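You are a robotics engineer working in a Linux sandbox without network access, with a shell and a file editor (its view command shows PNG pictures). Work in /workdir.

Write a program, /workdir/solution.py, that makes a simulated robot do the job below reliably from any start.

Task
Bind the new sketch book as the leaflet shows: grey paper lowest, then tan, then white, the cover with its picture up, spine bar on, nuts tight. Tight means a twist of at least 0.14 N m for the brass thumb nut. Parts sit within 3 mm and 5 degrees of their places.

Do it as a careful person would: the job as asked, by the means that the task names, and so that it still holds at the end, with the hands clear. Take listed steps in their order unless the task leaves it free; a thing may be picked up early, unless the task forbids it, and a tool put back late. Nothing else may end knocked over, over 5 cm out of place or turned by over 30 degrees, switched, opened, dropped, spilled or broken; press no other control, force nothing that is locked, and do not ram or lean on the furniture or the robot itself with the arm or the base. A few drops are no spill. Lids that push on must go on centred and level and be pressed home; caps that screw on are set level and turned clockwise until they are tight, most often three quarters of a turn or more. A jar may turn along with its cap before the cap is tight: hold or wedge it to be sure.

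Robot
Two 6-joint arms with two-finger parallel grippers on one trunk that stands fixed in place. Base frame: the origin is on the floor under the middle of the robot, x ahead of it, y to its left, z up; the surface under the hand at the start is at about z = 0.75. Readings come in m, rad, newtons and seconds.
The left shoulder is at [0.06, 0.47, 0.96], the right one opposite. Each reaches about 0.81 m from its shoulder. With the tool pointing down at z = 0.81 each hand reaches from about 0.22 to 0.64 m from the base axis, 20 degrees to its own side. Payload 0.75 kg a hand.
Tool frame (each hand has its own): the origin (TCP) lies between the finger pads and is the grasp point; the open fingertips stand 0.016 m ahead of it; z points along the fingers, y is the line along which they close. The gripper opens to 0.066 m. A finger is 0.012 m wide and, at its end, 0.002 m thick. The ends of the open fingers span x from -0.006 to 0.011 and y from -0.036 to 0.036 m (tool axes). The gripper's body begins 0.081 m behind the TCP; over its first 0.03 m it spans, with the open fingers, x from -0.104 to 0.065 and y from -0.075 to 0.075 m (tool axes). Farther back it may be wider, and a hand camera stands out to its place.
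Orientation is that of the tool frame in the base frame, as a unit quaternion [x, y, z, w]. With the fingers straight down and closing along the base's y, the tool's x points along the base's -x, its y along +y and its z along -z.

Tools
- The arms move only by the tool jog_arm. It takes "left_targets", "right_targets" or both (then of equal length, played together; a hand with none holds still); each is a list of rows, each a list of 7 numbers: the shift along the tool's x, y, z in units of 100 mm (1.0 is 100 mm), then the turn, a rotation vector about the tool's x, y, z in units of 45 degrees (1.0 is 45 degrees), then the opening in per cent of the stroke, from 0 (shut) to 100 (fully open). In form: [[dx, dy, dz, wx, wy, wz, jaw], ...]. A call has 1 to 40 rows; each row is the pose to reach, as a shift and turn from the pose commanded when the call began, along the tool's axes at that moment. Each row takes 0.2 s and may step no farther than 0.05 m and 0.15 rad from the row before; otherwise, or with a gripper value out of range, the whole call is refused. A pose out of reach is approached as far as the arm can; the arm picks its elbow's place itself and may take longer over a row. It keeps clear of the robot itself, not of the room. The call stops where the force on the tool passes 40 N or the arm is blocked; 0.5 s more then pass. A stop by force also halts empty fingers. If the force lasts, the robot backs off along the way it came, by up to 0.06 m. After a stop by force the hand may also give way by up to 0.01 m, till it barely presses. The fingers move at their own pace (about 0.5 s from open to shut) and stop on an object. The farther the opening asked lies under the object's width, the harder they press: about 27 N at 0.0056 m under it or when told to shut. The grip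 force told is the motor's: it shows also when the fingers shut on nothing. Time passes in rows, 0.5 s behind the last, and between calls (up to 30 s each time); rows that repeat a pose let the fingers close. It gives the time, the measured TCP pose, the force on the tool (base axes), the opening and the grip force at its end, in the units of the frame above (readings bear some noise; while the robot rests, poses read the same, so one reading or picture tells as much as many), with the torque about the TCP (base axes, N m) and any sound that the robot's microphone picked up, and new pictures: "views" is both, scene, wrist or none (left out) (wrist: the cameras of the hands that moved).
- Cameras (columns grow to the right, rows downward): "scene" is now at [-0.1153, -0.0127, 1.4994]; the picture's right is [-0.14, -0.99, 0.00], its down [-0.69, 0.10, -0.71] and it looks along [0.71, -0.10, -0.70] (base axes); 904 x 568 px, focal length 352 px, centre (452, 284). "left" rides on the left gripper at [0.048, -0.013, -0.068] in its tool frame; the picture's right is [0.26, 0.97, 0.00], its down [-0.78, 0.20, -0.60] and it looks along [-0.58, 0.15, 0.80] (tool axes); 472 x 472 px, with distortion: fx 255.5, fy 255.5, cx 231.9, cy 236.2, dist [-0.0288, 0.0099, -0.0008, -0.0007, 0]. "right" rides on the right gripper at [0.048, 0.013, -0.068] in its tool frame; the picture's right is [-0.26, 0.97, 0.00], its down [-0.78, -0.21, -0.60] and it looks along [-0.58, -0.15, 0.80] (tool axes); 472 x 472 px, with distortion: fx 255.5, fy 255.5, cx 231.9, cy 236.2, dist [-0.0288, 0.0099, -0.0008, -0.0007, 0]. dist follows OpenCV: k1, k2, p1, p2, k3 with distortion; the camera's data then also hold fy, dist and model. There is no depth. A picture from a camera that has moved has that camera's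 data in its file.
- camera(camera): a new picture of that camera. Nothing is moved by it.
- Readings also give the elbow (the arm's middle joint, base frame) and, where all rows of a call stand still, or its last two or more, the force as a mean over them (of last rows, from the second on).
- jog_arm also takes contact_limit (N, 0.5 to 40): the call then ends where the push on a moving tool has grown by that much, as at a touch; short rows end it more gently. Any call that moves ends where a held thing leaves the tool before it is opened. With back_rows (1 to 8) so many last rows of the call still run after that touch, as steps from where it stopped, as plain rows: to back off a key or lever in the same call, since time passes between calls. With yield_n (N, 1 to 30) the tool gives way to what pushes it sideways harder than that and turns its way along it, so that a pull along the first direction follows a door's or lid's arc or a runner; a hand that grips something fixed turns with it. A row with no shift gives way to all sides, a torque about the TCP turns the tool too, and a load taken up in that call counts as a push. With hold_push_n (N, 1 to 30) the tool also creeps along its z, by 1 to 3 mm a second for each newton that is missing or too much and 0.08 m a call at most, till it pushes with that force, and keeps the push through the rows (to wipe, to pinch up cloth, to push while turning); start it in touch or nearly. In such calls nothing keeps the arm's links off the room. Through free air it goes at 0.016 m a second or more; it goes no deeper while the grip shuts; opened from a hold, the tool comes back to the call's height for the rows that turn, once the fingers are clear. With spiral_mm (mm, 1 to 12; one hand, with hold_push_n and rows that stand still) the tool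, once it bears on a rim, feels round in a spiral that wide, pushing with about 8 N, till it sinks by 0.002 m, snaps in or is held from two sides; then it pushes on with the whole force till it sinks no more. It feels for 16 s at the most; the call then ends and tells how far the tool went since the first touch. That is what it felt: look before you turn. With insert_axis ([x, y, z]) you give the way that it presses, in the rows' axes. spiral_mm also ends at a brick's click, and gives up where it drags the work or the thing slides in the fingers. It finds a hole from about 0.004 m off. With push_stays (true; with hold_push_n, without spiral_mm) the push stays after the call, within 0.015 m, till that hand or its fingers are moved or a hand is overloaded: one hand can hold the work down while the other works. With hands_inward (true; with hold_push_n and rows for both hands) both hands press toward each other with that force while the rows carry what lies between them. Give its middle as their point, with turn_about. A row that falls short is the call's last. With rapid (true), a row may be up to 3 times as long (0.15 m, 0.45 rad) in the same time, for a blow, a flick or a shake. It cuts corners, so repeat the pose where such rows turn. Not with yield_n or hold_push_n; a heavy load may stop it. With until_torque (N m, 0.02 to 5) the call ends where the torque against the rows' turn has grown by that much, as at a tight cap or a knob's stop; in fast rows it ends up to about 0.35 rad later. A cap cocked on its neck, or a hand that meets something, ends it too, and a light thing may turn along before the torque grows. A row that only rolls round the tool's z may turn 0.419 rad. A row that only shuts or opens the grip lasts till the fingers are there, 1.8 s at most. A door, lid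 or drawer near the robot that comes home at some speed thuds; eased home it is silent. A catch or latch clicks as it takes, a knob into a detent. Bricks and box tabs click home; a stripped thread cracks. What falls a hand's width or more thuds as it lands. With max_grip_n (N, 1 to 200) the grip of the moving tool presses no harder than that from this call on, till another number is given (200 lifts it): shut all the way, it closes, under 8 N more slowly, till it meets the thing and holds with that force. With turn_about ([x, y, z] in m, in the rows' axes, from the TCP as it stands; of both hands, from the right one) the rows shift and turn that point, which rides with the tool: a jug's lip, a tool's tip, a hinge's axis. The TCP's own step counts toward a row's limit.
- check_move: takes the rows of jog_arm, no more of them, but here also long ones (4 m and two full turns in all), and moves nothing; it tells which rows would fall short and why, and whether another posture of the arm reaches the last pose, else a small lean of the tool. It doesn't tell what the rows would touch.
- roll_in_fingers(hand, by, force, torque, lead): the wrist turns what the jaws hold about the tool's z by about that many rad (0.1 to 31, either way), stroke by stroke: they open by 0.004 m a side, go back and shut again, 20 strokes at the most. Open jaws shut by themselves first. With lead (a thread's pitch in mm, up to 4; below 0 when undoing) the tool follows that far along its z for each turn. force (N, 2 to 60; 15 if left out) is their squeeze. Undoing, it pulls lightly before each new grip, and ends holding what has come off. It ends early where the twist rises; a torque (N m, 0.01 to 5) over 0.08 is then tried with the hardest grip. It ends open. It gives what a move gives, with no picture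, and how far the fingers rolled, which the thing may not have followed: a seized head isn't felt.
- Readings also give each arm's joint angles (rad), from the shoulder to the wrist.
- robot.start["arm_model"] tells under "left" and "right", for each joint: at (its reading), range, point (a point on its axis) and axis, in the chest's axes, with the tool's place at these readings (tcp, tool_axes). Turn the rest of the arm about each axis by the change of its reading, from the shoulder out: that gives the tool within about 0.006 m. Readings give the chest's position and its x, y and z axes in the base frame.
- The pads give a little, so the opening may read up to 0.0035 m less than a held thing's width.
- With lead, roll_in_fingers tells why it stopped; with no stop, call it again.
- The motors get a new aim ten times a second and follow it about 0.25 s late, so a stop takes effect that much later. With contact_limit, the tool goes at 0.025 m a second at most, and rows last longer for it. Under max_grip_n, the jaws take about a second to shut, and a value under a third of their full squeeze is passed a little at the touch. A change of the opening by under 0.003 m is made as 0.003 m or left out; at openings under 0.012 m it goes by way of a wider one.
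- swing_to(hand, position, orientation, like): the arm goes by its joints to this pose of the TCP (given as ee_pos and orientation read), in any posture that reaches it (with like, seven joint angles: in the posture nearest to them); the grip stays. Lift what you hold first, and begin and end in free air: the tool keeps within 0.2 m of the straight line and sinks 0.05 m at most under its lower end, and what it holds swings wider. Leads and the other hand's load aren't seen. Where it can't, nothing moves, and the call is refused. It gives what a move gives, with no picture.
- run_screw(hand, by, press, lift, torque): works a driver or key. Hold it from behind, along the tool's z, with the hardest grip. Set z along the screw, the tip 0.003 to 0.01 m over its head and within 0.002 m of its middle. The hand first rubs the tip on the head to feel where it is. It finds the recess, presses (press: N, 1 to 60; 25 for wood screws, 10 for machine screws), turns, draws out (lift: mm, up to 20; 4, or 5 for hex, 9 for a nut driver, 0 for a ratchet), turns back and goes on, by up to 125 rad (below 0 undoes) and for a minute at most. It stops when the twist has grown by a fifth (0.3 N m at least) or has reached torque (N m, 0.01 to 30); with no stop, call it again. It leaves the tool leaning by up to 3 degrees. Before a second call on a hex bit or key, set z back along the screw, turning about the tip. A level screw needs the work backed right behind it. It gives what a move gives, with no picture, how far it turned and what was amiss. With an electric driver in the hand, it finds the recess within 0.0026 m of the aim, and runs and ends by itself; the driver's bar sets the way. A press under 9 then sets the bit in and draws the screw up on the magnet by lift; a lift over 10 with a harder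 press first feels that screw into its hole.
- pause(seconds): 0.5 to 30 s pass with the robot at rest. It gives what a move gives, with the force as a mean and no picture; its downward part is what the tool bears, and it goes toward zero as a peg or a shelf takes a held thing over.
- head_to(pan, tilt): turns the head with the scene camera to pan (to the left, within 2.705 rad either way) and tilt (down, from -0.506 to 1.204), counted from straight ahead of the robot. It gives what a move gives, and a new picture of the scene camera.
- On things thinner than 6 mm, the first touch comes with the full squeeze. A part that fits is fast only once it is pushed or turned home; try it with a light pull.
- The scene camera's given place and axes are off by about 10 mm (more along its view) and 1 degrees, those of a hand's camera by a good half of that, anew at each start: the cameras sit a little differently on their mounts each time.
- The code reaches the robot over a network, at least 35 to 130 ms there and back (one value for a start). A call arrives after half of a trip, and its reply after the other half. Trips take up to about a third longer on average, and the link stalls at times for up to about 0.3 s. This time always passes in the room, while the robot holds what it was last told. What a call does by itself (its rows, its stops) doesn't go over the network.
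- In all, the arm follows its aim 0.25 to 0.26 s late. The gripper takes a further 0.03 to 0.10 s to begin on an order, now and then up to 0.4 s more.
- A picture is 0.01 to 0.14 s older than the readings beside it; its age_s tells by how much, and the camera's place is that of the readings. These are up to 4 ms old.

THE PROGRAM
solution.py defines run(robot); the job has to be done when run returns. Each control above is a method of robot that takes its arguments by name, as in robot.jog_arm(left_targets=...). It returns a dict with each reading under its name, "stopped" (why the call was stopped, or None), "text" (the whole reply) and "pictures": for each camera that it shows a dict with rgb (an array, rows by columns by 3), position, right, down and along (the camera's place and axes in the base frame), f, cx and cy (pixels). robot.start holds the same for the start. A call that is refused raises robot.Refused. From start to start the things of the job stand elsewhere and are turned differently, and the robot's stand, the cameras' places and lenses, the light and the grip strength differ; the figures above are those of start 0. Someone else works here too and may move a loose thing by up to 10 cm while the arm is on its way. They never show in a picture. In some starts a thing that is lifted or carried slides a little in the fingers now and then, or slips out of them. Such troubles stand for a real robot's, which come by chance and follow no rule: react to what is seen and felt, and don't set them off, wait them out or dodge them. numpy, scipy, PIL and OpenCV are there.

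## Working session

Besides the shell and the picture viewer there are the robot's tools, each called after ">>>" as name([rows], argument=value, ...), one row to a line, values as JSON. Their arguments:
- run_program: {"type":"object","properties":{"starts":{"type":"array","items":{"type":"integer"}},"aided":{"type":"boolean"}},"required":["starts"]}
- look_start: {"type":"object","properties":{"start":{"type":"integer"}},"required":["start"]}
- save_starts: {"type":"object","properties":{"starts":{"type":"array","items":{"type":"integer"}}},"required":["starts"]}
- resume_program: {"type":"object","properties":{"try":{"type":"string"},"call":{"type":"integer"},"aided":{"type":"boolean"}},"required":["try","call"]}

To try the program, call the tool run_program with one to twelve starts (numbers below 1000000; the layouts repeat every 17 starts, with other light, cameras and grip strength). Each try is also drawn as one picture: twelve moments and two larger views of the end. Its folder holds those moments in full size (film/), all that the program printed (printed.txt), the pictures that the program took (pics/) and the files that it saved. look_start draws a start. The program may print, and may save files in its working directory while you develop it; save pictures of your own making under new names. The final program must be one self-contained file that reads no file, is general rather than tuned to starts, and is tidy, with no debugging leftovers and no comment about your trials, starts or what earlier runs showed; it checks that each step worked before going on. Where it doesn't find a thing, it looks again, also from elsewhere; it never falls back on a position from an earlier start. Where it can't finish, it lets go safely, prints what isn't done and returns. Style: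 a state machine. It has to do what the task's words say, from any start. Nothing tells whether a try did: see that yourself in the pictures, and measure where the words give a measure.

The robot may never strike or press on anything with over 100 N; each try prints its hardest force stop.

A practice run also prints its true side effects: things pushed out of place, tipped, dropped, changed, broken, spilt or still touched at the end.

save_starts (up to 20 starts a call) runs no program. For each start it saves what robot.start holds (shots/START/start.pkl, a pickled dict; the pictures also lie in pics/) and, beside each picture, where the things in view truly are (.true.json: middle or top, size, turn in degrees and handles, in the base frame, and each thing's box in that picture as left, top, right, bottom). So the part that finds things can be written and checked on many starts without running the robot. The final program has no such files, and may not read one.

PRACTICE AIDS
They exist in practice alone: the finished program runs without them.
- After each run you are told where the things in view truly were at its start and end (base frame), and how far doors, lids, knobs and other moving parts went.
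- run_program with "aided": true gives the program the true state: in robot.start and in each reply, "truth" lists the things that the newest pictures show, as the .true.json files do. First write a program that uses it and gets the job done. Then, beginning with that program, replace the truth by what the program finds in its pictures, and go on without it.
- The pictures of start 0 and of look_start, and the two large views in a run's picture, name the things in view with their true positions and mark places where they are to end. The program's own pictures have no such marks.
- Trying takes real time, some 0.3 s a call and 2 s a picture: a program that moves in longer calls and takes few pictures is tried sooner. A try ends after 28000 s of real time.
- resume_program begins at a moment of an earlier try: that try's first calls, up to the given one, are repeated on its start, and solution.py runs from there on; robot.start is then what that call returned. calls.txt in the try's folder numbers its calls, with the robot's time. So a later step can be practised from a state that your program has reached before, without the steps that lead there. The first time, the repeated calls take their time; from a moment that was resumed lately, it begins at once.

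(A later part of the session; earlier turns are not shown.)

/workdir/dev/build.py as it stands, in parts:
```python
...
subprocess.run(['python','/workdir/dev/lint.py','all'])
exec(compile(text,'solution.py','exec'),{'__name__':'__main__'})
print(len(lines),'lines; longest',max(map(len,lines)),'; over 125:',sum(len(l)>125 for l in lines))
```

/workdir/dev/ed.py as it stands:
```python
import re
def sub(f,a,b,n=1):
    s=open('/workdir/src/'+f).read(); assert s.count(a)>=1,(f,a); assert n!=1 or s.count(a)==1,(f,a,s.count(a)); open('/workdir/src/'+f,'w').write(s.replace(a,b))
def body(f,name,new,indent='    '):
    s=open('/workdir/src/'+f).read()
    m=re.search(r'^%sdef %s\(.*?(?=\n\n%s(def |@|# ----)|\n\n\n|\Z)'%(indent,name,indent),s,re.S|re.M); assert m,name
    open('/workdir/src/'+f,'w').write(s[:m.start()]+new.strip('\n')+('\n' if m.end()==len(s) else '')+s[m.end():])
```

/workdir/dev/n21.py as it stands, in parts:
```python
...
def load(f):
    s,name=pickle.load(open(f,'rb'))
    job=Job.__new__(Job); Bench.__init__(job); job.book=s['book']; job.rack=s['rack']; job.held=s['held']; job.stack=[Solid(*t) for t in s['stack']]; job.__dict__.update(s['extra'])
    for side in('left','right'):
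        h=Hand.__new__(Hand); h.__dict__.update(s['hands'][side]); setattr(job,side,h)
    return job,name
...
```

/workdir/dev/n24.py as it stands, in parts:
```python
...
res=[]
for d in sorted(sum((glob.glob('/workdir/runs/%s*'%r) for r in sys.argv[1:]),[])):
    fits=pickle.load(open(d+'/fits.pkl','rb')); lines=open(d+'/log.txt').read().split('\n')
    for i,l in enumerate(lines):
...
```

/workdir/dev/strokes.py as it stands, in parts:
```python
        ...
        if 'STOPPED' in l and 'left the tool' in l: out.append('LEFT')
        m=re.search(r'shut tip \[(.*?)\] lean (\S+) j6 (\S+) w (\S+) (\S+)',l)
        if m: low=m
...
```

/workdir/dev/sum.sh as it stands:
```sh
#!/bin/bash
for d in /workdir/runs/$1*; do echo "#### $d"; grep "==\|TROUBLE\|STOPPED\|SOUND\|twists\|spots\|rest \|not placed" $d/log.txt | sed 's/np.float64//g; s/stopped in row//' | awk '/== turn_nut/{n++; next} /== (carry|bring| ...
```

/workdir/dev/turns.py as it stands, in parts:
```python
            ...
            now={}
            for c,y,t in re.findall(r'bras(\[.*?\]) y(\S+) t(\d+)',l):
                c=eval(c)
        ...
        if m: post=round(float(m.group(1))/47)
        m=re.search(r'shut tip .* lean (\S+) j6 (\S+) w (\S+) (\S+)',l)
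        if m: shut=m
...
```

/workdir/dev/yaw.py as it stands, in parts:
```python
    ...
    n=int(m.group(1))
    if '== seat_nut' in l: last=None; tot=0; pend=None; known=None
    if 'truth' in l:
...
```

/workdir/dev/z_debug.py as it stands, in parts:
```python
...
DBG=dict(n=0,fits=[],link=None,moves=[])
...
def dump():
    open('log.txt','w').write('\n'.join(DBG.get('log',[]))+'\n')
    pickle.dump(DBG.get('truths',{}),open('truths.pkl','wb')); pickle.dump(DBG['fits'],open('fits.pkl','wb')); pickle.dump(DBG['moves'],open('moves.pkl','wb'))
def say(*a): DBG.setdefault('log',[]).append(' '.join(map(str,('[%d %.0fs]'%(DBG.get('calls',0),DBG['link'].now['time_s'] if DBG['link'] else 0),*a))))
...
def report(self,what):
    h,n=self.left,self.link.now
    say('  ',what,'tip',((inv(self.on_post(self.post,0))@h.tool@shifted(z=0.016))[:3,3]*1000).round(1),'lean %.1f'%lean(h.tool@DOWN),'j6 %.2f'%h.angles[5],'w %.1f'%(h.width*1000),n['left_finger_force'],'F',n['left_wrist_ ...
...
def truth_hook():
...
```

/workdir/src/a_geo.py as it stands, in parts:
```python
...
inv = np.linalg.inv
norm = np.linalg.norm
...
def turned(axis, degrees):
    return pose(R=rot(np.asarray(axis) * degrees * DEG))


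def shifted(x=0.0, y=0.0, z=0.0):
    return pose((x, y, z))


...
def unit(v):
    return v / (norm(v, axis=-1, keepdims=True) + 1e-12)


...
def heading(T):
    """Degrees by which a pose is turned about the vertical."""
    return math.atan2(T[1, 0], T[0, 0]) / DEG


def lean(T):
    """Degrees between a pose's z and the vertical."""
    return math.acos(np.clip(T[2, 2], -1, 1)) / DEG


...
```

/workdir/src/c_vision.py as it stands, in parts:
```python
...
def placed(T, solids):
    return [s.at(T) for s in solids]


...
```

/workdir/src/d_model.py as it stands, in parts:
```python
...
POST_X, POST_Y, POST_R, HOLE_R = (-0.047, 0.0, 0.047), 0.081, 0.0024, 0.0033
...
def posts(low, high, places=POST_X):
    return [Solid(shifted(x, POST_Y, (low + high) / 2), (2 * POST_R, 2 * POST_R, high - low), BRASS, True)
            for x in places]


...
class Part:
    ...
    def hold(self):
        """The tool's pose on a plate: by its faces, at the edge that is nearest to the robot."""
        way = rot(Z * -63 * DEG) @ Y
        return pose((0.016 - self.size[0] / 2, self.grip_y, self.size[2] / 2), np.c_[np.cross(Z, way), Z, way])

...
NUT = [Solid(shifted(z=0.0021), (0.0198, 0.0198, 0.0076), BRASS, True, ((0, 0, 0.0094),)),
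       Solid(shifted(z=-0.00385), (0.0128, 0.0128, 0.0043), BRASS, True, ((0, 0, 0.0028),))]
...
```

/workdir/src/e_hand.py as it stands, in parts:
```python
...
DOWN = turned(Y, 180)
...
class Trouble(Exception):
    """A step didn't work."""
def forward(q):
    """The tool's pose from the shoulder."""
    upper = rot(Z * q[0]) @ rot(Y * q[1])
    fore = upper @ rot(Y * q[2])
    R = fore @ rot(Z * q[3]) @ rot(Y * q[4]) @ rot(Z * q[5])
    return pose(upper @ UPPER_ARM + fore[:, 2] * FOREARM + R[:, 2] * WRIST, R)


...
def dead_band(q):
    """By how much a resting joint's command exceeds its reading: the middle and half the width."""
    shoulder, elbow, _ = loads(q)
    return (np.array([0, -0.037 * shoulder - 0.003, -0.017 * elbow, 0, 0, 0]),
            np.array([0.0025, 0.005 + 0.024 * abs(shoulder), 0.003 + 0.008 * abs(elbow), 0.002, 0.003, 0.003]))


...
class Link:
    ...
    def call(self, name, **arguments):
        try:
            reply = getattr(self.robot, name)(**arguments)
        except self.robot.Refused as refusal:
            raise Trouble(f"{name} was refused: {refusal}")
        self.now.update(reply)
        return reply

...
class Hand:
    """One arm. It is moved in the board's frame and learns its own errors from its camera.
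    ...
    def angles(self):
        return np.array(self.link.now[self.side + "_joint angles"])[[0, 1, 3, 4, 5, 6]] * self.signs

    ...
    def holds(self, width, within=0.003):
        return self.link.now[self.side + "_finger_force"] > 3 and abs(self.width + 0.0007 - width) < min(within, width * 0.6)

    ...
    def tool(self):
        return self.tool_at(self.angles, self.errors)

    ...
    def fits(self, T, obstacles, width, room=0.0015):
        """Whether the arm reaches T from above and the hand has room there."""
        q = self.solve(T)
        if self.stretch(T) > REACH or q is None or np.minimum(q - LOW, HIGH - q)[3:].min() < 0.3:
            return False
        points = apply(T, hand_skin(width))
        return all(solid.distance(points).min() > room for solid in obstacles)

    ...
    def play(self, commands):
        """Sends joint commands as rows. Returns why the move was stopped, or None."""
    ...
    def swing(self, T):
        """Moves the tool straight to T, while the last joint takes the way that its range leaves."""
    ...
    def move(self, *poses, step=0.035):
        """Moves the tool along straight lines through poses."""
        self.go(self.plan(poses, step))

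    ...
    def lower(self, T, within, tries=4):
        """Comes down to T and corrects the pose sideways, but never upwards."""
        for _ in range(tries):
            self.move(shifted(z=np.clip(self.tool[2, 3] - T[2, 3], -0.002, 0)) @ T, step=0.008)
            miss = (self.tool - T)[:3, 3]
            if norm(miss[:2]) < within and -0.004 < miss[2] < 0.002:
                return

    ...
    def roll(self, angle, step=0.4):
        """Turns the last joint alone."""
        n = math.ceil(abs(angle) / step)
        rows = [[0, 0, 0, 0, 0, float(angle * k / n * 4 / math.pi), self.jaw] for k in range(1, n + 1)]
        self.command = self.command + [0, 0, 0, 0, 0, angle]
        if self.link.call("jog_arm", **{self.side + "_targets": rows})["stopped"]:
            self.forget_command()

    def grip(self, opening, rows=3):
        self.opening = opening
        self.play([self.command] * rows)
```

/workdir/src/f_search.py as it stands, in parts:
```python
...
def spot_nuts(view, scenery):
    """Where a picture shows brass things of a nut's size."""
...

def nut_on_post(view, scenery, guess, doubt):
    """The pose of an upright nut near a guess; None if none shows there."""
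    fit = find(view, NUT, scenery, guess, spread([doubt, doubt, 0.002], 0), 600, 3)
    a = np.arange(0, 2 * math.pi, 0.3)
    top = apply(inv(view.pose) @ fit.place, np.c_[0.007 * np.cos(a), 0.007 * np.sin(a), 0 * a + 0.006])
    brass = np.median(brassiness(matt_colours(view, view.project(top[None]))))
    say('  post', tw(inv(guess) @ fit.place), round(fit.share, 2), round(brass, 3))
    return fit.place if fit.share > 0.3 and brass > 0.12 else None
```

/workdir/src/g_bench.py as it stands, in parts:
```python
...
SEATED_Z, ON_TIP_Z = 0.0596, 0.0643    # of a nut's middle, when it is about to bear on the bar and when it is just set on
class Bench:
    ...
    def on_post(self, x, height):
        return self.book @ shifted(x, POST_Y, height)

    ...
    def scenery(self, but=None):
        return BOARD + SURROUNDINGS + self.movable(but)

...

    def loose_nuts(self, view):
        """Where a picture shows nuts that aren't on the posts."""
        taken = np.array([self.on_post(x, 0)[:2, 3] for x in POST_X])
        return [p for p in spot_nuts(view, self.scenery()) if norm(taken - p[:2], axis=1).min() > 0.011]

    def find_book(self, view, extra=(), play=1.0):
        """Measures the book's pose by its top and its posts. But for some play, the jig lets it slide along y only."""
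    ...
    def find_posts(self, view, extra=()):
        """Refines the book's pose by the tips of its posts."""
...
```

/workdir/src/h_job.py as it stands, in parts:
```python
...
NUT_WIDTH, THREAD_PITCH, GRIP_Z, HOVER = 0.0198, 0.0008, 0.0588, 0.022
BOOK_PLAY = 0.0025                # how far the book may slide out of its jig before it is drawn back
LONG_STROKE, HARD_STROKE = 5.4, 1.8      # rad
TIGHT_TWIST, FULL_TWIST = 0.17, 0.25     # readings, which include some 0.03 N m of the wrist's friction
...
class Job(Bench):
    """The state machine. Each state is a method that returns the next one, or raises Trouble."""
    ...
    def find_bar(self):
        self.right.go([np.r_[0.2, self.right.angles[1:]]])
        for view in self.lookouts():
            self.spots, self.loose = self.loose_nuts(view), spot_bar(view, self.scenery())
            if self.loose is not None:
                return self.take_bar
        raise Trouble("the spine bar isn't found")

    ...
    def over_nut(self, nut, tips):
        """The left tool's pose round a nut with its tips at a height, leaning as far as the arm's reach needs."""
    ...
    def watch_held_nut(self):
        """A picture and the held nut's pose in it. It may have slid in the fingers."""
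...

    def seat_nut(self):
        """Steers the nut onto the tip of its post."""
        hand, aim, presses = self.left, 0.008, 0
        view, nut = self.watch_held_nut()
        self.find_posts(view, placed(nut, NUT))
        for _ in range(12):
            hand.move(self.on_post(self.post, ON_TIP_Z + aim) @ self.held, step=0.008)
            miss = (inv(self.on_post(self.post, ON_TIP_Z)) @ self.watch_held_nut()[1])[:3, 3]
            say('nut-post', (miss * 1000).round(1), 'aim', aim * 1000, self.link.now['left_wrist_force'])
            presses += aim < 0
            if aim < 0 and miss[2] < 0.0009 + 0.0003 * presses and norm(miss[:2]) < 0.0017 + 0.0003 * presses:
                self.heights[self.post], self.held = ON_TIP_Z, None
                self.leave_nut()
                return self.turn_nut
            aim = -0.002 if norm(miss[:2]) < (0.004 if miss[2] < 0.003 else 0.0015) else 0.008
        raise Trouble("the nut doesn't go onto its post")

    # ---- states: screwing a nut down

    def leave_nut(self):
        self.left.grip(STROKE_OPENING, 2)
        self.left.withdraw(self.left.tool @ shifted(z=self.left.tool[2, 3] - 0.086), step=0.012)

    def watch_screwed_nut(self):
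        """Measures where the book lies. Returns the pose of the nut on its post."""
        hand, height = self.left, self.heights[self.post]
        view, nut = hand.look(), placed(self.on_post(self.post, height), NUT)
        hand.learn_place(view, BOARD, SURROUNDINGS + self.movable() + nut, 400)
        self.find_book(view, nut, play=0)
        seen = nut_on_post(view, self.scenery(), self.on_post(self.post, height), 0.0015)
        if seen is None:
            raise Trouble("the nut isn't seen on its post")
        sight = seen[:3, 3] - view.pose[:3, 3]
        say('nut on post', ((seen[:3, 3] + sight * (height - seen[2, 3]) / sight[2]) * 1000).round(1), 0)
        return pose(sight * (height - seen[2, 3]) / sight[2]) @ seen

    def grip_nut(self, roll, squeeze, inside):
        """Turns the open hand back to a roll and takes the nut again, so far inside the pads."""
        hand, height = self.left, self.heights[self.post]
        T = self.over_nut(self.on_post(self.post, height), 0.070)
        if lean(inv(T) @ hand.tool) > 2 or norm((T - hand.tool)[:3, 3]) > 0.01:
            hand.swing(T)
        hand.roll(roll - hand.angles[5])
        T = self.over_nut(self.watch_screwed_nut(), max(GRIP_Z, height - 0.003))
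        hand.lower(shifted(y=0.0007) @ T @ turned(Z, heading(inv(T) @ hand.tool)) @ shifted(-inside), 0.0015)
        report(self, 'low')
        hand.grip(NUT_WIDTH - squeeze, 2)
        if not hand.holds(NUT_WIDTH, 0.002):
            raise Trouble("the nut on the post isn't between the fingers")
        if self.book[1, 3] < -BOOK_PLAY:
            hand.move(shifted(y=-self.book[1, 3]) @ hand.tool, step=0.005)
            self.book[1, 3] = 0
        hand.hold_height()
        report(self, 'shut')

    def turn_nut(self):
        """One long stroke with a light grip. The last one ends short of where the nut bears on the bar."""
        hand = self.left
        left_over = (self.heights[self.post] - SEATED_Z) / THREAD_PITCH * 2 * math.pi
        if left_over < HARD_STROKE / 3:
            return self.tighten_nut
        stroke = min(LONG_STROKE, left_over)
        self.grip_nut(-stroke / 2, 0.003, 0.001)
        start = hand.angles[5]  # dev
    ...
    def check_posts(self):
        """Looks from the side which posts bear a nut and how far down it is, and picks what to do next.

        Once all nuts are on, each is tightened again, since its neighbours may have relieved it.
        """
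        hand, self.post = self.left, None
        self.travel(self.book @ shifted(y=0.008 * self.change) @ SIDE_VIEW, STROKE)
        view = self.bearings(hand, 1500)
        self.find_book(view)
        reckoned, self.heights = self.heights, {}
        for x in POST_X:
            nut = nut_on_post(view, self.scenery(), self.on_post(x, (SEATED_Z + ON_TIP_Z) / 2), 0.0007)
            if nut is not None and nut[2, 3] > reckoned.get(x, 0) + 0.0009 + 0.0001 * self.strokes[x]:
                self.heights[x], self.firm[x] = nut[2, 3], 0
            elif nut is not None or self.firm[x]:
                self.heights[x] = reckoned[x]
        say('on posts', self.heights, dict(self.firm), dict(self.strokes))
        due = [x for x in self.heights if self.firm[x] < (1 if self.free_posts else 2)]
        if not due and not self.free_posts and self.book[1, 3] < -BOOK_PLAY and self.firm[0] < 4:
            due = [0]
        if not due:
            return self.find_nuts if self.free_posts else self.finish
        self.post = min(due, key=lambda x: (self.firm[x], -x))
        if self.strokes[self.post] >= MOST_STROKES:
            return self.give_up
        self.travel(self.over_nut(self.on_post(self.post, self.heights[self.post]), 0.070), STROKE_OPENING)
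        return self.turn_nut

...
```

```bash
cd /workdir && cat > dev/seats.py <<'EOF'
# seats.py RUN... : each seating and its first two strokes
import re,sys,glob,numpy as np
def vec(s): return [float(x) for x in s.replace(',',' ').split()]
rows=[]
for d in sorted(sum((glob.glob('/workdir/runs/%s*'%a) for a in sys.argv[1:] if a[0]!='-'),[])):
    try: L=open(d+'/log.txt').read().split('\n')
    except: continue
    cur=None
    for l in L:
        if '== seat_nut' in l: cur=dict(run=d[14:],seat=[],truth=[],low=[],shut=[],turn=[],tr=None,on=False,call=l.split()[0][1:]); rows.append(cur); continue
        if cur is None: continue
        if '== check_posts' in l or '== right_nut' in l: cur=None; continue
        if 'TROUBLE' in l: cur['tr']=l.split('TROUBLE')[1][:45]
        m=re.search(r'nut-post \[(.*?)\] aim (\S+)',l)
        if m: cur['seat'].append((vec(m.group(1)),float(m.group(2))))
        if '== turn_nut' in l: cur['on']=True
        if 'truth' in l:
            ns=[(eval(c),float(y),int(t)) for c,y,t in re.findall(r'bras(\[.*?\]) y(\S+) t(\d+)',l)]
            ns=[n for n in ns if n[0][2]>0.8]
            if ns: cur['truth' if cur['on'] else 'pre']=(cur['truth']+[max(ns,key=lambda n:(n[0][2],n[2]))]) if cur['on'] else max(ns,key=lambda n:n[0][2])
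        for k,p in (('low','low tip'),('shut','shut tip'),('turn','height \S+ tip')):
            m=re.search(p+r' \[(.*?)\] lean (\S+)',l)
            if m: cur[k].append(vec(m.group(1))+[float(m.group(2))])
if __name__=='__main__':
  print(len(rows))
  for r in rows:
    if not r['seat']: continue
    t=r['truth']; n=sum(a<0 for _,a in r['seat'])
    odd=r['tr'] or n>2 or any(x[2]>3 for x in t[:4]) or (len(t)>3 and t[3][0][2]>0.8245) or '-a' in sys.argv
    if odd: print(r['run'],r['call'],'n',len(r['seat']),'pr',n,r['seat'][-1][0],'z/t',' '.join('%d/%d'%(round(x[0][2]*1000-800),x[2]) for x in t[:6]),'| lean',r['low'][0][3] if r['low'] else None,'z',[x[0][2] for x in (r['low'],r['shut'],r['turn']) if x],r['tr'] or '')
EOF
python dev/seats.py 03[6-9] 04[0-4] 050 2>&1 | cut -c1-200
```

```text
/workdir/dev/seats.py:21: SyntaxWarning: invalid escape sequence '\S'
  for k,p in (('low','low tip'),('shut','shut tip'),('turn','height \S+ tip')):
88
042_start18 162 n 7 pr 3 [-0.5, 0.8, 1.5] z/t 26/0 26/0 25/0 24/0 23/0 23/0 | lean 6.0 z [60.6, 57.6, 57.9] 
042_start25 228 n 10 pr 6 [0.8, -1.4, -0.6] z/t 26/0 26/0 25/0 24/0 23/0 23/0 | lean 4.1 z [63.5, 62.5, 62.0] 
043_start17 183 n 11 pr 4 [-1.4, -0.4, 0.2] z/t 26/0 26/0 25/0 24/0 23/0 23/0 | lean 13.6 z [60.8, 61.0, 59.3] 
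043_start19 167 n 4 pr 3 [-0.5, -0.9, 1.1] z/t 26/0 26/0 25/0 24/0 23/0 23/0 | lean 15.9 z [60.4, 59.3, 56.5] 
043_start19 505 n 10 pr 4 [-1.4, 0.2, 1.5] z/t 26/0 26/0 25/0 24/0 23/0 23/0 | lean 7.3 z [62.7, 63.1, 61.8] 
043_start19 641 n 8 pr 3 [-2.4, 0.2, 1.8] z/t 26/0 26/0 25/0 24/0 23/0 23/0 | lean 0.2 z [61.4, 60.4, 59.2] 
043_start21 215 n 4 pr 3 [0.1, 0.3, 1.8] z/t 26/0 26/0 25/0 24/0 23/0 23/0 | lean 4.3 z [61.1, 61.0, 60.8] 
043_start23 198 n 2 pr 1 [-0.7, 1.1, 0.6] z/t 26/0 26/0 25/0 24/0 23/0 23/0 | lean 14.1 z [61.3, 62.9, 62.3]  the nut on the post isn't between the finger
043_start26 311 n 3 pr 1 [-0.4, -0.1, 0.7] z/t 26/0 26/0 25/0 25/0 24/0 23/0 | lean 0.1 z [61.5, 63.4, 63.1] 
043_start30 425 n 8 pr 3 [0.1, -1.6, 0.5] z/t 26/0 26/0 25/0 24/0 23/0 23/0 | lean 0.4 z [57.8, 57.5, 57.6] 
043_start35 165 n 2 pr 1 [-1.3, -0.1, 0.6] z/t 26/0 25/49 | lean 5.1 z [59.4, 60.7, 62.9]  the nut on the post isn't between the finger
050_start36 173 n 5 pr 3 [-1.2, -0.2, -0.2] z/t 26/0 26/0 25/0 24/0 23/0 23/0 | lean 16.1 z [64.3, 63.3, 65.6] 
050_start45 173 n 7 pr 5 [-0.1, -0.7, 0.6] z/t 26/0 26/0 25/0 24/0 23/0 23/0 | lean 0.1 z [62.3, 62.5, 61.9] 
050_start47 415 n 11 pr 4 [0.5, -0.3, 0.6] z/t 26/0 26/0 25/0 24/0 23/0 23/0 | lean 0.1 z [59.5, 59.5, 59.2] 
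050_start48 196 n 8 pr 4 [-0.9, -0.2, 1.9] z/t 26/0 26/0 25/0 24/0 23/0 23/0 | lean 0.2 z [59.7, 59.7, 59.7] 
050_start49 415 n 2 pr 1 [-0.1, 0.1, 0.0] z/t 26/0 26/0 25/86 | lean 0.3 z [62.5, 63.7, 64.6]  the nut isn't seen on its post
050_start50 183 n 5 pr 4 [-1.2, -0.5, 0.6] z/t 26/0 26/0 25/0 24/0 23/0 23/0 | lean 0.3 z [61.3, 58.7, 58.1] 
050_start53 243 n 7 pr 5 [2.3, -1.1, 2.0] z/t 24/44 | lean 18.4 z [63.5]  the nut on the post isn't between the finger
050_start53 416 n 6 pr 4 [-1.0, 0.0, -1.7] z/t 26/0 26/0 25/0 24/0 23/0 23/0 | lean 15.8 z [59.6, 59.4, 58.5] 
050_start53 559 n 10 pr 5 [-2.5, 0.7, 1.8] z/t 26/0 26/0 25/0 24/0 23/0 23/0 | lean 6.1 z [62.3, 62.6, 63.2] 
050_start54 168 n 4 pr 3 [-1.0, -0.8, 0.4] z/t 26/0 26/0 25/0 24/0 23/0 23/0 | lean 0.1 z [60.9, 60.0, 58.6] 
```

```bash
cd /workdir && cat > dev/seats2.py <<'EOF'
import sys,warnings; warnings.simplefilter('ignore')
sys.argv=['x','03','04','050']; exec(open('dev/seats.py').read().split("if __name__")[0])
R=[r for r in rows if r['turn'] and len(r['truth'])>=2]
print(len(R), sorted({r['run'][:3] for r in R}))
for r in sorted(R,key=lambda r:-(r['turn'][0][2]-r['low'][0][2]))[:22]:
    print(r['run'],r['call'],'low',r['low'][0],'shut',r['shut'][0][:3],'turned',r['turn'][0][:3],' '.join('%d'%round(x[0][2]*1000-800) for x in r['truth'][:7]),len(r['turn']))
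a=np.array([[r['low'][0][2],r['shut'][0][2]-r['low'][0][2],r['turn'][0][2]-r['shut'][0][2]] for r in R]); print(a.mean(0),a.std(0))
for k in ('low','shut','turn'):
    a=np.array([x[:2] for r in R for x in r[k][:2] if x[3]<3]); print(k,a.mean(0).round(2),a.std(0).round(2),np.abs(a).max(0))
EOF
python dev/seats2.py; f=runs/050_start49/log.txt; grep -n "^\[4[23][0-9] " $f | grep "book\|posts" | cut -c1-120
```

```text
102 ['034', '035', '042', '043', '050']
035_start2 488 low [3.8, -3.9, 59.3, 0.0] shut [6.0, -4.7, 61.7] turned [4.9, -5.7, 63.4] 26 25 1
043_start35 165 low [1.9, -0.4, 59.4, 5.1] shut [0.2, 0.6, 60.7] turned [2.7, 0.3, 62.9] 26 25 1
034_start6 294 low [1.1, 0.9, 62.3, 6.4] shut [1.1, -1.1, 69.6] turned [1.4, -0.1, 65.7] 26 26 25 24 23 23 22 8
043_start23 509 low [0.7, 2.4, 61.7, 0.1] shut [-0.6, 1.5, 62.3] turned [-0.6, -0.1, 64.7] 26 26 25 24 23 23 22 8
043_start35 502 low [-0.4, 2.0, 59.9, 0.1] shut [-0.3, 1.9, 60.7] turned [-0.0, 1.2, 62.2] 26 26 25 24 23 23 22 8
035_start2 592 low [-1.3, -1.1, 61.1, 0.4] shut [-0.8, 0.6, 62.5] turned [0.2, -0.3, 63.4] 26 26 25 25 24 23 23 8
050_start49 415 low [0.1, 0.7, 62.5, 0.3] shut [0.5, 0.9, 63.7] turned [1.6, 1.7, 64.6] 26 26 25 2
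034_start6 393 low [0.8, 0.8, 60.7, 0.2] shut [0.5, 1.2, 60.9] turned [1.6, 0.3, 62.4] 26 26 26 25 24 23 23 8
043_start26 311 low [0.4, 0.3, 61.5, 0.1] shut [0.5, 1.3, 63.4] turned [-0.5, -0.3, 63.1] 26 26 25 25 24 23 23 8
050_start51 197 low [0.6, 1.1, 63.8, 15.2] shut [0.7, -2.9, 63.1] turned [1.1, -1.6, 65.3] 26 26 25 24 23 23 22 8
050_start36 173 low [2.4, 0.4, 64.3, 16.1] shut [0.3, -0.4, 63.3] turned [1.2, -1.0, 65.6] 26 26 25 24 23 23 22 8
043_start32 278 low [-0.4, 1.8, 60.8, 6.9] shut [-0.3, 0.5, 63.9] turned [-1.5, 0.6, 62.0] 26 26 25 24 23 23 22 8
043_start23 198 low [1.9, -0.6, 61.3, 14.1] shut [1.8, -1.0, 62.9] turned [0.9, 0.1, 62.3] 26 26 25 24 23 23 22 7
050_start53 559 low [0.4, 1.4, 62.3, 6.1] shut [-0.5, 0.4, 62.6] turned [-0.7, 0.5, 63.2] 26 26 25 24 23 23 22 8
043_start26 532 low [-1.0, 0.6, 62.0, 0.2] shut [-1.4, 1.5, 61.9] turned [-2.4, -0.4, 62.6] 26 25 25 24 23 23 22 8
050_start36 347 low [0.7, 2.9, 60.7, 5.9] shut [0.4, 2.6, 61.5] turned [-0.9, 0.6, 61.3] 26 26 25 24 23 23 22 8
034_start13 433 low [1.3, -0.4, 62.1, 0.6] shut [0.1, 0.7, 60.1] turned [0.2, -0.9, 62.6] 26 26 25 24 23 23 22 8
042_start25 725 low [-0.3, 1.8, 59.6, 0.1] shut [-1.0, 1.7, 60.1] turned [-0.7, 1.4, 60.1] 26 25 25 24 23 23 22 8
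050_start52 184 low [2.3, -0.4, 63.8, 6.4] shut [1.1, -1.6, 65.0] turned [1.7, -0.4, 64.3] 26 26 25 24 23 23 22 8
050_start52 425 low [-0.6, 2.0, 62.4, 0.3] shut [-0.1, 2.6, 62.7] turned [-1.4, 1.6, 62.7] 26 26 25 24 23 23 22 8
042_start18 417 low [-1.6, 1.0, 59.3, 0.3] shut [-1.3, 0.7, 59.9] turned [-1.6, 0.1, 59.4] 26 26 25 24 23 23 22 8
035_start9 1143 low [-0.8, 1.2, 59.9, 0.1] shut [-1.1, 1.6, 59.9] turned [-2.0, 1.0, 59.9] 26 26 25 24 23 23 22 8
[61.24313725 -0.22156863 -0.5745098 ] [1.35765873 1.28860979 1.23571733]
low [0.03 0.96] [1.01 1.09] [3.8 3.9]
shut [-0.24  0.83] [0.94 1.25] [6.  4.7]
turn [-0.88  0.35] [1.23 1.1 ] [4.9 5.7]
830:[424 614s] book [-0.0 0.9 0.0 | 0.0 0.0 0.3] 0.37
842:[432 628s] book [-0.0 0.3 0.0 | 0.0 0.0 0.3] 0.43
```

```bash
cd /workdir && cat > dev/rise.py <<'EOF'
import pickle,glob,sys,numpy as np
src=''.join(open(f).read() for f in sorted(glob.glob('/workdir/src/[a-e]_*.py'))); exec(src)
np.set_printoptions(precision=2,suppress=True,linewidth=170)
rows=[]
for d in sorted(sum((glob.glob('/workdir/runs/%s*'%a) for a in sys.argv[1:]),[])):
    M=[m for m in pickle.load(open(d+'/moves.pkl','rb')) if m['side']=='left']
    for i in range(1,len(M)-3):
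        a,b,c=M[i:i+3]
        if a['n']==2 and b['n']==1 and c['n']==2 and np.allclose(a['c0'],a['c']) and c['q0'][5]-b['q'][5]>5:
            J=np.array([(forward(a['q0']+1e-5*e)@shifted(z=0.014))[2,3]-(forward(a['q0'])@shifted(z=0.014))[2,3] for e in np.eye(6)])/1e-5
            mid,half=dead_band(a['q0'])
            rows.append(np.r_[((a['c0']-a['q0']-mid)/half)[[1,2,4]],(J*(a['q']-a['q0']))[[1,2,4]]*1e3,(J*(b['q']-b['q0']))[[1,2,4]]*1e3,(J*(c['q0']-b['q']))[[1,2,4]]*1e3,J[[1,2,4]],half[[1,2]]*1e3])
R=np.array(rows); print(len(R)); print('lead/half(3) grip(3) hold(3) roll(3) J(3) half'); print(R.mean(0)); print(R.std(0))
tot=R[:,3:12].sum(1); print(np.percentile(tot,[1,10,50,90,99]))
for k in np.argsort(-tot)[:12]: print(R[k,:12])
for j,name in enumerate(('shoulder','elbow')):
    print(name)
    for lo,hi in((-9,-1),(-1,-0.5),(-0.5,0),(0,0.5),(0.5,1),(1,9)):
        s=(R[:,j]>lo)&(R[:,j]<=hi)
        if s.any(): print(' ',lo,hi,s.sum(),R[s][:,[3+j,6+j,9+j]].mean(0),R[s][:,[3+j,6+j,9+j]].std(0),tot[s].mean().round(2))
EOF
python dev/rise.py 042 043 050
```

```text
498
lead/half(3) grip(3) hold(3) roll(3) J(3) half
[ 0.66  1.18 -0.57 -0.33 -0.29  0.01 -0.06  0.14 -0.01 -0.28 -0.21  0.02 -0.56 -0.3  -0.01 21.62  5.32]
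[0.83 1.73 1.9  1.61 1.49 0.11 0.71 0.97 0.1  1.04 1.54 0.15 0.04 0.02 0.02 1.17 0.11]
[-4.11 -2.63 -1.17  0.94  3.48]
[-0.57 -4.46  5.32  0.57  2.64  0.01 -0.   -0.    0.   -0.57  3.81  0.01]
[-1.09  2.31 -2.15  6.39 -6.38  0.75 -0.   -0.   -0.   -0.    4.96 -0.81]
[ 1.23 -2.57  2.54 -0.    0.63 -0.   -1.2  -0.   -0.   -1.8   6.66 -0.32]
[-1.03  1.09 -2.46  7.26 -4.5   0.26 -1.21 -0.    0.02  3.02 -1.29  0.05]
[-1.2   2.05  0.35  4.79 -4.09 -0.   -0.    0.63 -0.02 -0.    2.2   0.02]
[ 0.94  0.71 -4.02 -0.64  0.71 -0.   -1.28  3.56 -0.18 -0.    1.42 -0.12]
[ 1.14 -2.44  2.48 -1.21  0.32 -0.   -0.    0.65 -0.   -0.61  4.54 -0.36]
[ 1.09 -2.62  2.41 -1.27  0.7  -0.   -1.9   2.45 -0.21  1.9   1.75 -0.16]
[ 1.03 -0.63  0.46 -0.    0.6  -0.   -0.   -0.   -0.   -1.16  3.59 -0.01]
[ 0.85  0.32 -0.43 -0.   -0.7   0.3  -1.26  2.44 -0.46  1.26  1.39 -0.  ]
[ 0.98 -2.32  0.03 -0.   -0.    0.39 -0.    3.87 -0.55 -0.64 -0.   -0.11]
[ 1.19 -2.63  3.26 -0.   -0.   -0.05 -0.    2.59 -0.19 -3.02  3.56 -0.05]
shoulder
  -9 -1 69 [ 2.02  0.38 -0.28] [1.86 1.03 1.18] -0.45
  -1 -0.5 15 [ 0.86  0.32 -0.9 ] [1.1  0.55 1.34] 0.34
  0 0.5 4 [-0.31  0.   -0.32] [0.54 0.   2.76] -1.68
  0.5 1 165 [-0.56 -0.13 -0.04] [1.05 0.65 1.02] -1.53
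  1 9 245 [-0.92 -0.16 -0.41] [1.21 0.58 0.88] -0.89
elbow
  -9 -1 61 [1.41 1.03 0.97] [1.71 1.38 1.74] 0.68
  -1 -0.5 25 [0.82 0.63 0.88] [1.03 1.1  1.62] -0.13
  -0.5 0 22 [0.17 0.37 0.1 ] [1.15 0.98 1.14] -0.77
  0 0.5 37 [-0.09  0.33  0.31] [1.33 0.87 1.07] -0.78
  0.5 1 55 [-0.18  0.18  0.03] [0.85 0.82 1.1 ] -1.09
  1 9 298 [-0.81 -0.13 -0.67] [1.25 0.73 1.43] -1.46
```

```bash
cd /workdir && cat > dev/n30.py <<'EOF'
import re,glob,numpy as np
np.set_printoptions(precision=2,suppress=True,linewidth=170)
A={'turn':[],'check':[]}
for d in sorted(glob.glob('runs/04[23]_*')+glob.glob('runs/050_*')):
    st=None; tr=''
    for l in open(d+'/log.txt'):
        if '== ' in l: st=l.split('== ')[1].strip()
        if 'truth' in l: tr=l
        m=re.search(r'\]   post \[(\S+) (\S+) (\S+) \|.*\] (\S+) (\S+)',l)
        if m:
            v=[float(x) for x in m.groups()]
            if v[4]>0.12 and v[3]>0.15:
                A['check' if st=='check_posts' else 'turn'].append(v)
                if np.hypot(v[0],v[1])>3.3 or v[3]<0.33: print(d[5:],l.split()[0],st,v,re.findall(r'bras\[\S+ \S+ (0.8\d+)\] y\S+ t(\d+)',tr))
for k,a in A.items():
    a=np.array(a); print(k,len(a),a.mean(0),a.std(0),np.percentile(np.hypot(a[:,0],a[:,1]),[50,90,99]),np.percentile(a[:,3],[1,5,50]))
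EOF
python dev/n30.py; cat > dev/n31.py <<'EOF'
# seating: miss across the line of sight against the truth
import re,glob,pickle,numpy as np
np.set_printoptions(precision=1,suppress=True,linewidth=170)
out=[]
for d in sorted(glob.glob('runs/04[23]_*')+glob.glob('runs/050_*')):
    tr=None; v=None
    for l in open(d+'/log.txt'):
        if 'truth' in l: tr=l
        m=re.search(r'fit \d+ v(\d+) l 2 solids',l)
        if m: v=int(m.group(1))
        m=re.search(r'nut-post \[(.*?)\] aim (\S+)',l)
        if m and float(m.group(2))<0:
            miss=np.array([float(x) for x in m.group(1).split()])
            ns=[(eval(c),int(t)) for c,t in re.findall(r'bras(\[.*?\]) y\S+ t(\d+)',tr)]; n=max(ns,key=lambda n:n[0][2])
            F=pickle.load(open(d+'/fits.pkl','rb')) if not out or out[-1][0]!=d else F
            f=[f for f in F if f['n']==v and len(f['model'])==2][-1]
            ray=f['pose'][:3,:3]@f['place'][:3,3]; ray/=np.linalg.norm(ray)
            out.append((d,round(n[0][2]*1000-800),n[1],miss,miss@ray,np.linalg.norm(np.cross(miss,ray))))
for z in sorted({o[1] for o in out}):
    s=[o for o in out if o[1]==z]; a=np.array([[o[4],o[5],o[3][2]] for o in s])
    print('z',z,len(s),'along',np.percentile(a[:,0],[5,50,95]),'across',np.percentile(a[:,1],[5,25,50,75,90,97]),'dz',np.percentile(a[:,2],[5,50,95]))
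for o in out:
    if o[1]>=27 and o[5]<1.9: print(o[0][5:],o[1],o[2],o[3],'%.1f %.1f'%o[4:])
EOF
python dev/n31.py
```

```text
043_start23 [381 turn_nut [-0.2, -3.4, 0.1, 0.43, 0.272] [('0.826', '0'), ('0.821', '0')]
043_start26 [576 turn_nut [-1.8, -4.0, 1.0, 0.6, 0.254] [('0.821', '0'), ('0.823', '0'), ('0.821', '0')]
043_start26 [584 turn_nut [-1.7, -4.2, 1.2, 0.58, 0.257] [('0.821', '0'), ('0.823', '0'), ('0.821', '0')]
043_start30 [447 turn_nut [2.0, -3.6, 1.7, 0.62, 0.245] [('0.821', '0'), ('0.826', '0'), ('0.821', '0')]
043_start35 [184 turn_nut [9.2, -1.5, -4.4, 0.46, 0.251] [('0.825', '49')]
050_start45 [241 turn_nut [1.4, -3.1, 0.7, 0.67, 0.25] [('0.822', '0')]
050_start49 [440 turn_nut [5.0, 4.7, -1.8, 0.27, 0.258] [('0.825', '86'), ('0.821', '0'), ('0.821', '0')]
050_start53 [262 turn_nut [8.0, -1.7, -0.8, 0.52, 0.261] [('0.824', '44')]
turn 778 [-0.03 -0.67  0.33  0.62  0.26] [0.98 0.91 0.9  0.09 0.01] [1.1  2.22 3.26] [0.43 0.46 0.62]
check 543 [-0.01  0.12 -2.32  0.74  0.19] [0.15 0.13 0.3  0.06 0.01] [0.2  0.32 0.5 ] [0.61 0.65 0.75]
z 26 111 along [-2.9 -1.1  0.9] across [0.2 0.5 0.8 1.2 1.6 2.4] dz [-0.9  0.9  3. ]
z 27 7 along [-2.1 -0.7  0.5] across [0.4 0.7 1.1 1.4 1.8 2. ] dz [-0.3  0.7  2.1]
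z 28 17 along [-2.2 -0.2  3.1] across [2.9 3.  3.2 4.6 5.  5.4] dz [1.5 2.8 3.8]
z 29 16 along [-2.9 -1.1  0.1] across [3.1 3.7 4.3 4.9 5.4 6.3] dz [2.4 3.9 4.8]
043_start17 27 5 [-1.   0.4  2.2] -2.4 0.5
043_start26 27 6 [-0.4 -0.1  0.7] -0.7 0.3
043_start30 27 5 [ 0.1 -1.6  0.5] 0.4 1.6
043_start31 27 6 [-1.  -0.8  1.4] -1.5 1.2
043_start32 27 1 [ 1.   0.2 -0.3] 0.6 0.9
050_start36 27 1 [-1.2 -0.2 -0.2] -0.6 1.1
```

```bash
cd /workdir && grep -A14 "TROUBLE the nut on the post" runs/043_start35/log.txt | grep -v "fit \|==" | cut -c1-170 | head; grep "on posts" runs/043_start35/log.txt | head -3;  grep -h "\]   post \[" runs/043_start35/log.txt | sed -n 1,12p; grep -h -B8 "on posts" runs/04[23]_*/log.txt runs/050_*/log.txt | grep "  post \[" | awk '$NF>0.12 {print $(NF-1)}' | sort -n | head -8 | tr '\n' ' '
```

```text
[188 266s] TROUBLE the nut on the post isn't between the fingers
[193 277s]      truth back[0.426, -0.044, 0.804] y-90.0 t0 spin[0.426, 0.038, 0.811] y-90.0 t0 bras[0.387, 0.229, 0.769] y-152.0 t0 bras[0.482, 0.028, 0.825] y109.0 t85 b
[193 277s] book [0.8 -0.2 0.0 | 0.0 -0.0 0.3] 0.48
[193 277s]   post [0.0 0.1 -2.1 | 0.0 0.0 0.0] 0.07 0.013
[193 277s]   post [0.3 0.0 0.6 | 0.0 0.0 0.0] 0.19 0.007
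[193 277s]   post [1.7 0.6 3.7 | 0.0 0.0 0.0] 0.33 0.208
[193 277s] on posts {0.047: np.float64(0.06566301558140133)} {0.047: 0} {}
[193 277s] on posts {0.047: np.float64(0.06566301558140133)} {0.047: 0} {}
[203 298s] on posts {} {0.047: 0} {}
[229 344s] on posts {} {0.047: 0} {}
[175 246s]   post [1.8 -1.3 -0.3 | -0.0 -0.0 0.0] 0.46 0.291
[184 261s]   post [9.2 -1.5 -4.4 | 0.0 0.0 -0.0] 0.46 0.251
[193 277s]   post [0.0 0.1 -2.1 | 0.0 0.0 0.0] 0.07 0.013
[193 277s]   post [0.3 0.0 0.6 | 0.0 0.0 0.0] 0.19 0.007
[193 277s]   post [1.7 0.6 3.7 | 0.0 0.0 0.0] 0.33 0.208
[198 286s]   post [0.3 1.5 1.2 | -0.0 0.0 0.0] 0.06 0.077
[203 298s]   post [0.0 0.0 -0.6 | 0.0 0.0 -0.0] 0.02 0.013
[203 298s]   post [-0.3 -0.1 0.9 | 0.0 0.0 -0.0] 0.2 0.006
[203 298s]   post [0.2 -0.1 5.1 | 0.0 0.0 -0.0] 0.19 0.083
[229 344s]   post [0.0 0.0 -0.5 | -0.0 0.0 0.0] 0.06 0.01
[229 344s]   post [-0.2 -0.1 0.4 | -0.0 0.0 0.0] 0.19 0.006
[229 344s]   post [0.7 0.2 3.9 | -0.0 0.0 0.0] 0.18 0.085
0.33 0.57 0.58 0.58 0.6 0.61 0.61 0.62 
```

```bash
cd /workdir && python - <<'EOF'
exec(open('dev/ed.py').read())
body('e_hand.py','hold_height','''
    def lean_down(self, shoulder, elbow, rows=1):
        """Sets the commands of two resting joints, in halves of their dead bands, so that the hand doesn't creep upwards."""
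        command, (middle, half) = self.command.copy(), dead_band(self.angles)
        command[1:3] = (self.angles + middle)[1:3] + half[1:3] * [shoulder, elbow]
        self.play([command] * rows)
''')
body('h_job.py','grip_nut','''
    def grip_nut(self, roll, squeeze, inside):
        """Turns the open hand back to a roll and takes the nut again, so far inside the pads.

        Until it is surely on the thread, the nut is pressed onto its post.
        """
        hand, height = self.left, self.heights[self.post]
        fresh = height > ON_TIP_Z - THREAD_PITCH
        T = self.over_nut(self.on_post(self.post, height), 0.070)
        if lean(inv(T) @ hand.tool) > 2 or norm((T - hand.tool)[:3, 3]) > 0.01:
            hand.swing(T)
        hand.roll(roll - hand.angles[5])
        T = self.over_nut(self.watch_screwed_nut(), max(GRIP_Z, height - 0.003))
        hand.lower(shifted(y=0.0007) @ T @ turned(Z, heading(inv(T) @ hand.tool)) @ shifted(-inside), 0.0011 if fresh else 0.0015)
        report(self, 'low')
        hand.opening = NUT_WIDTH - squeeze
        hand.lean_down(*STAY, rows=2)
        if not hand.holds(NUT_WIDTH, 0.002):
            raise Trouble("the nut on the post isn't between the fingers")
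        if fresh:
            hand.lean_down(*PRESS)
        elif self.book[1, 3] < -BOOK_PLAY:
            hand.move(shifted(y=-self.book[1, 3]) @ hand.tool, step=0.005)
            hand.lean_down(*STAY)
            self.book[1, 3] = 0
        report(self, 'shut')
''')
sub('h_job.py',"LONG_STROKE, HARD_STROKE =","STAY, PRESS = (0.5, 0.8), (1.15, 1.3)    # for Hand.lean_down\nLONG_STROKE, HARD_STROKE =")
body('h_job.py','seat_nut','''
    def seat_nut(self):
        """Steers the nut onto the tip of its post. A picture tells less of its miss along the line of sight than across it."""
        hand, aim, presses = self.left, 0.008, 0
        view, nut = self.watch_held_nut()
        self.find_posts(view, placed(nut, NUT))
        for _ in range(18):
            hand.move(self.on_post(self.post, ON_TIP_Z + aim) @ self.held, step=0.008)
            view, nut = self.watch_held_nut()
            miss, sight = (nut - self.on_post(self.post, ON_TIP_Z))[:3, 3], unit((nut - view.pose)[:3, 3])
            say('nut-post', (miss * 1000).round(1), 'aim', aim * 1000, self.link.now['left_wrist_force'], 'across %.1f along %.1f' % (norm(np.cross(miss, sight)) * 1000, miss @ sight * 1000))
            presses += aim < 0
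            if aim < 0 and math.hypot(norm(np.cross(miss, sight)), miss @ sight / 2) < min(0.0015 + 0.0001 * presses, 0.0022):
                self.heights[self.post], self.held = ON_TIP_Z, None
                self.leave_nut()
                return self.turn_nut
            stuck = aim < 0 and presses % 3 == 0
            aim = -0.002 if not stuck and norm(miss[:2]) < (0.004 if miss[2] < 0.003 else 0.0015) else 0.008
        raise Trouble("the nut doesn't go onto its post")
''')
sub('h_job.py',"self.on_post(self.post, height), 0.0015)","self.on_post(self.post, height), 0.0015, 0.3)")
sub('h_job.py',"(SEATED_Z + ON_TIP_Z) / 2), 0.0007)","(SEATED_Z + ON_TIP_Z) / 2), 0.0007, 0.45)")
sub('f_search.py','''def nut_on_post(view, scenery, guess, doubt):
    """The pose of an upright nut near a guess; None if none shows there."""''','''def nut_on_post(view, scenery, guess, doubt, least):
    """The pose of an upright nut near a guess; None if less than a share of it shows there."""''')
sub('f_search.py',"fit.share > 0.3 and brass > 0.12 else None","fit.share > least and brass > 0.12 and norm((fit.place - guess)[:2, 3]) < 0.006 else None")
body('g_bench.py','loose_nuts','''
    def loose_nuts(self, view):
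        """Where a picture shows nuts that aren't on the posts."""
        return [p for p in spot_nuts(view, self.scenery())
                if all(norm(p[:2] - self.on_post(x, 0)[:2, 3]) > (0.011 if x in self.heights else 0.005) for x in POST_X)]
''')
EOF
cat > dev/x10.py <<'EOF'
# each nut is seated several times; after a short first stroke a light pull shows whether the thread has caught
class Test(Job):
    def truth_gap(self):
        t=self.link.call('camera',camera='left')['truth']
        z=max(x['centre'][2] for x in t if x['name'][:4]=='bras'); bar=[x['centre'][2] for x in t if x['name'][:4]=='spin']
        return round((z-(bar[0] if bar else 0.811))*1000),max(x['tilt'] for x in t if x['name'][:4]=='bras' and x['centre'][2]>0.8)
    def turn_nut(self):
        hand=self.left
        self.rounds=getattr(self,'rounds',Counter()); self.rounds[self.post]+=1
        if self.rounds[self.post]>6:
            if self.heights[self.post]>ON_TIP_Z-0.001: return Job.turn_nut(self)
            self.firm[self.post]=5; self.post=None
            if not self.free_posts: return None
            return self.find_nuts
        self.grip_nut(-LONG_STROKE/2,0.003,0.001)
        hand.roll(2.0,0.3); report(self,'turned 2.0 firm 0 height 64')
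        z=hand.tool[2,3]; hand.move(shifted(z=0.005)@hand.tool); gap=self.truth_gap()
        say('PULL',self.post,'lean %.0f'%lean(hand.tool@DOWN),'rose %.1f'%((hand.tool[2,3]-z)*1000),gap)
        hand.move(shifted(z=z-hand.tool[2,3])@hand.tool)
        self.leave_nut()
        self.heights[self.post]=ON_TIP_Z-0.001
        self.grip_nut(2.9,0.0073,0.003)
        hand.roll(-2.9,0.3); hand.grip(0)
        self.held=inv(self.on_post(self.post,ON_TIP_Z))@hand.tool
        hand.move(shifted(z=0.004)@hand.tool); 
        gap=self.truth_gap()
        if gap[0]<17:
            say('STILL ON',gap); hand.move(shifted(z=-0.004)@hand.tool); self.leave_nut(); self.rounds[self.post]=9; self.heights[self.post]=ON_TIP_Z; self.held=None; return self.turn_nut
        del self.heights[self.post]
        hand.move(shifted(-0.01,0.02,0.035)@hand.tool)
        hand.move(self.on_post(self.post,ON_TIP_Z+HOVER)@self.held)
        return self.seat_nut
def run(robot):
    job=Test(robot); DBG['link']=job.link; truth_hook()
    try: job.run()
    finally: dump()
EOF
dev/mk.sh dev/z_debug.py dev/x10.py
```

```text
(no output)
```

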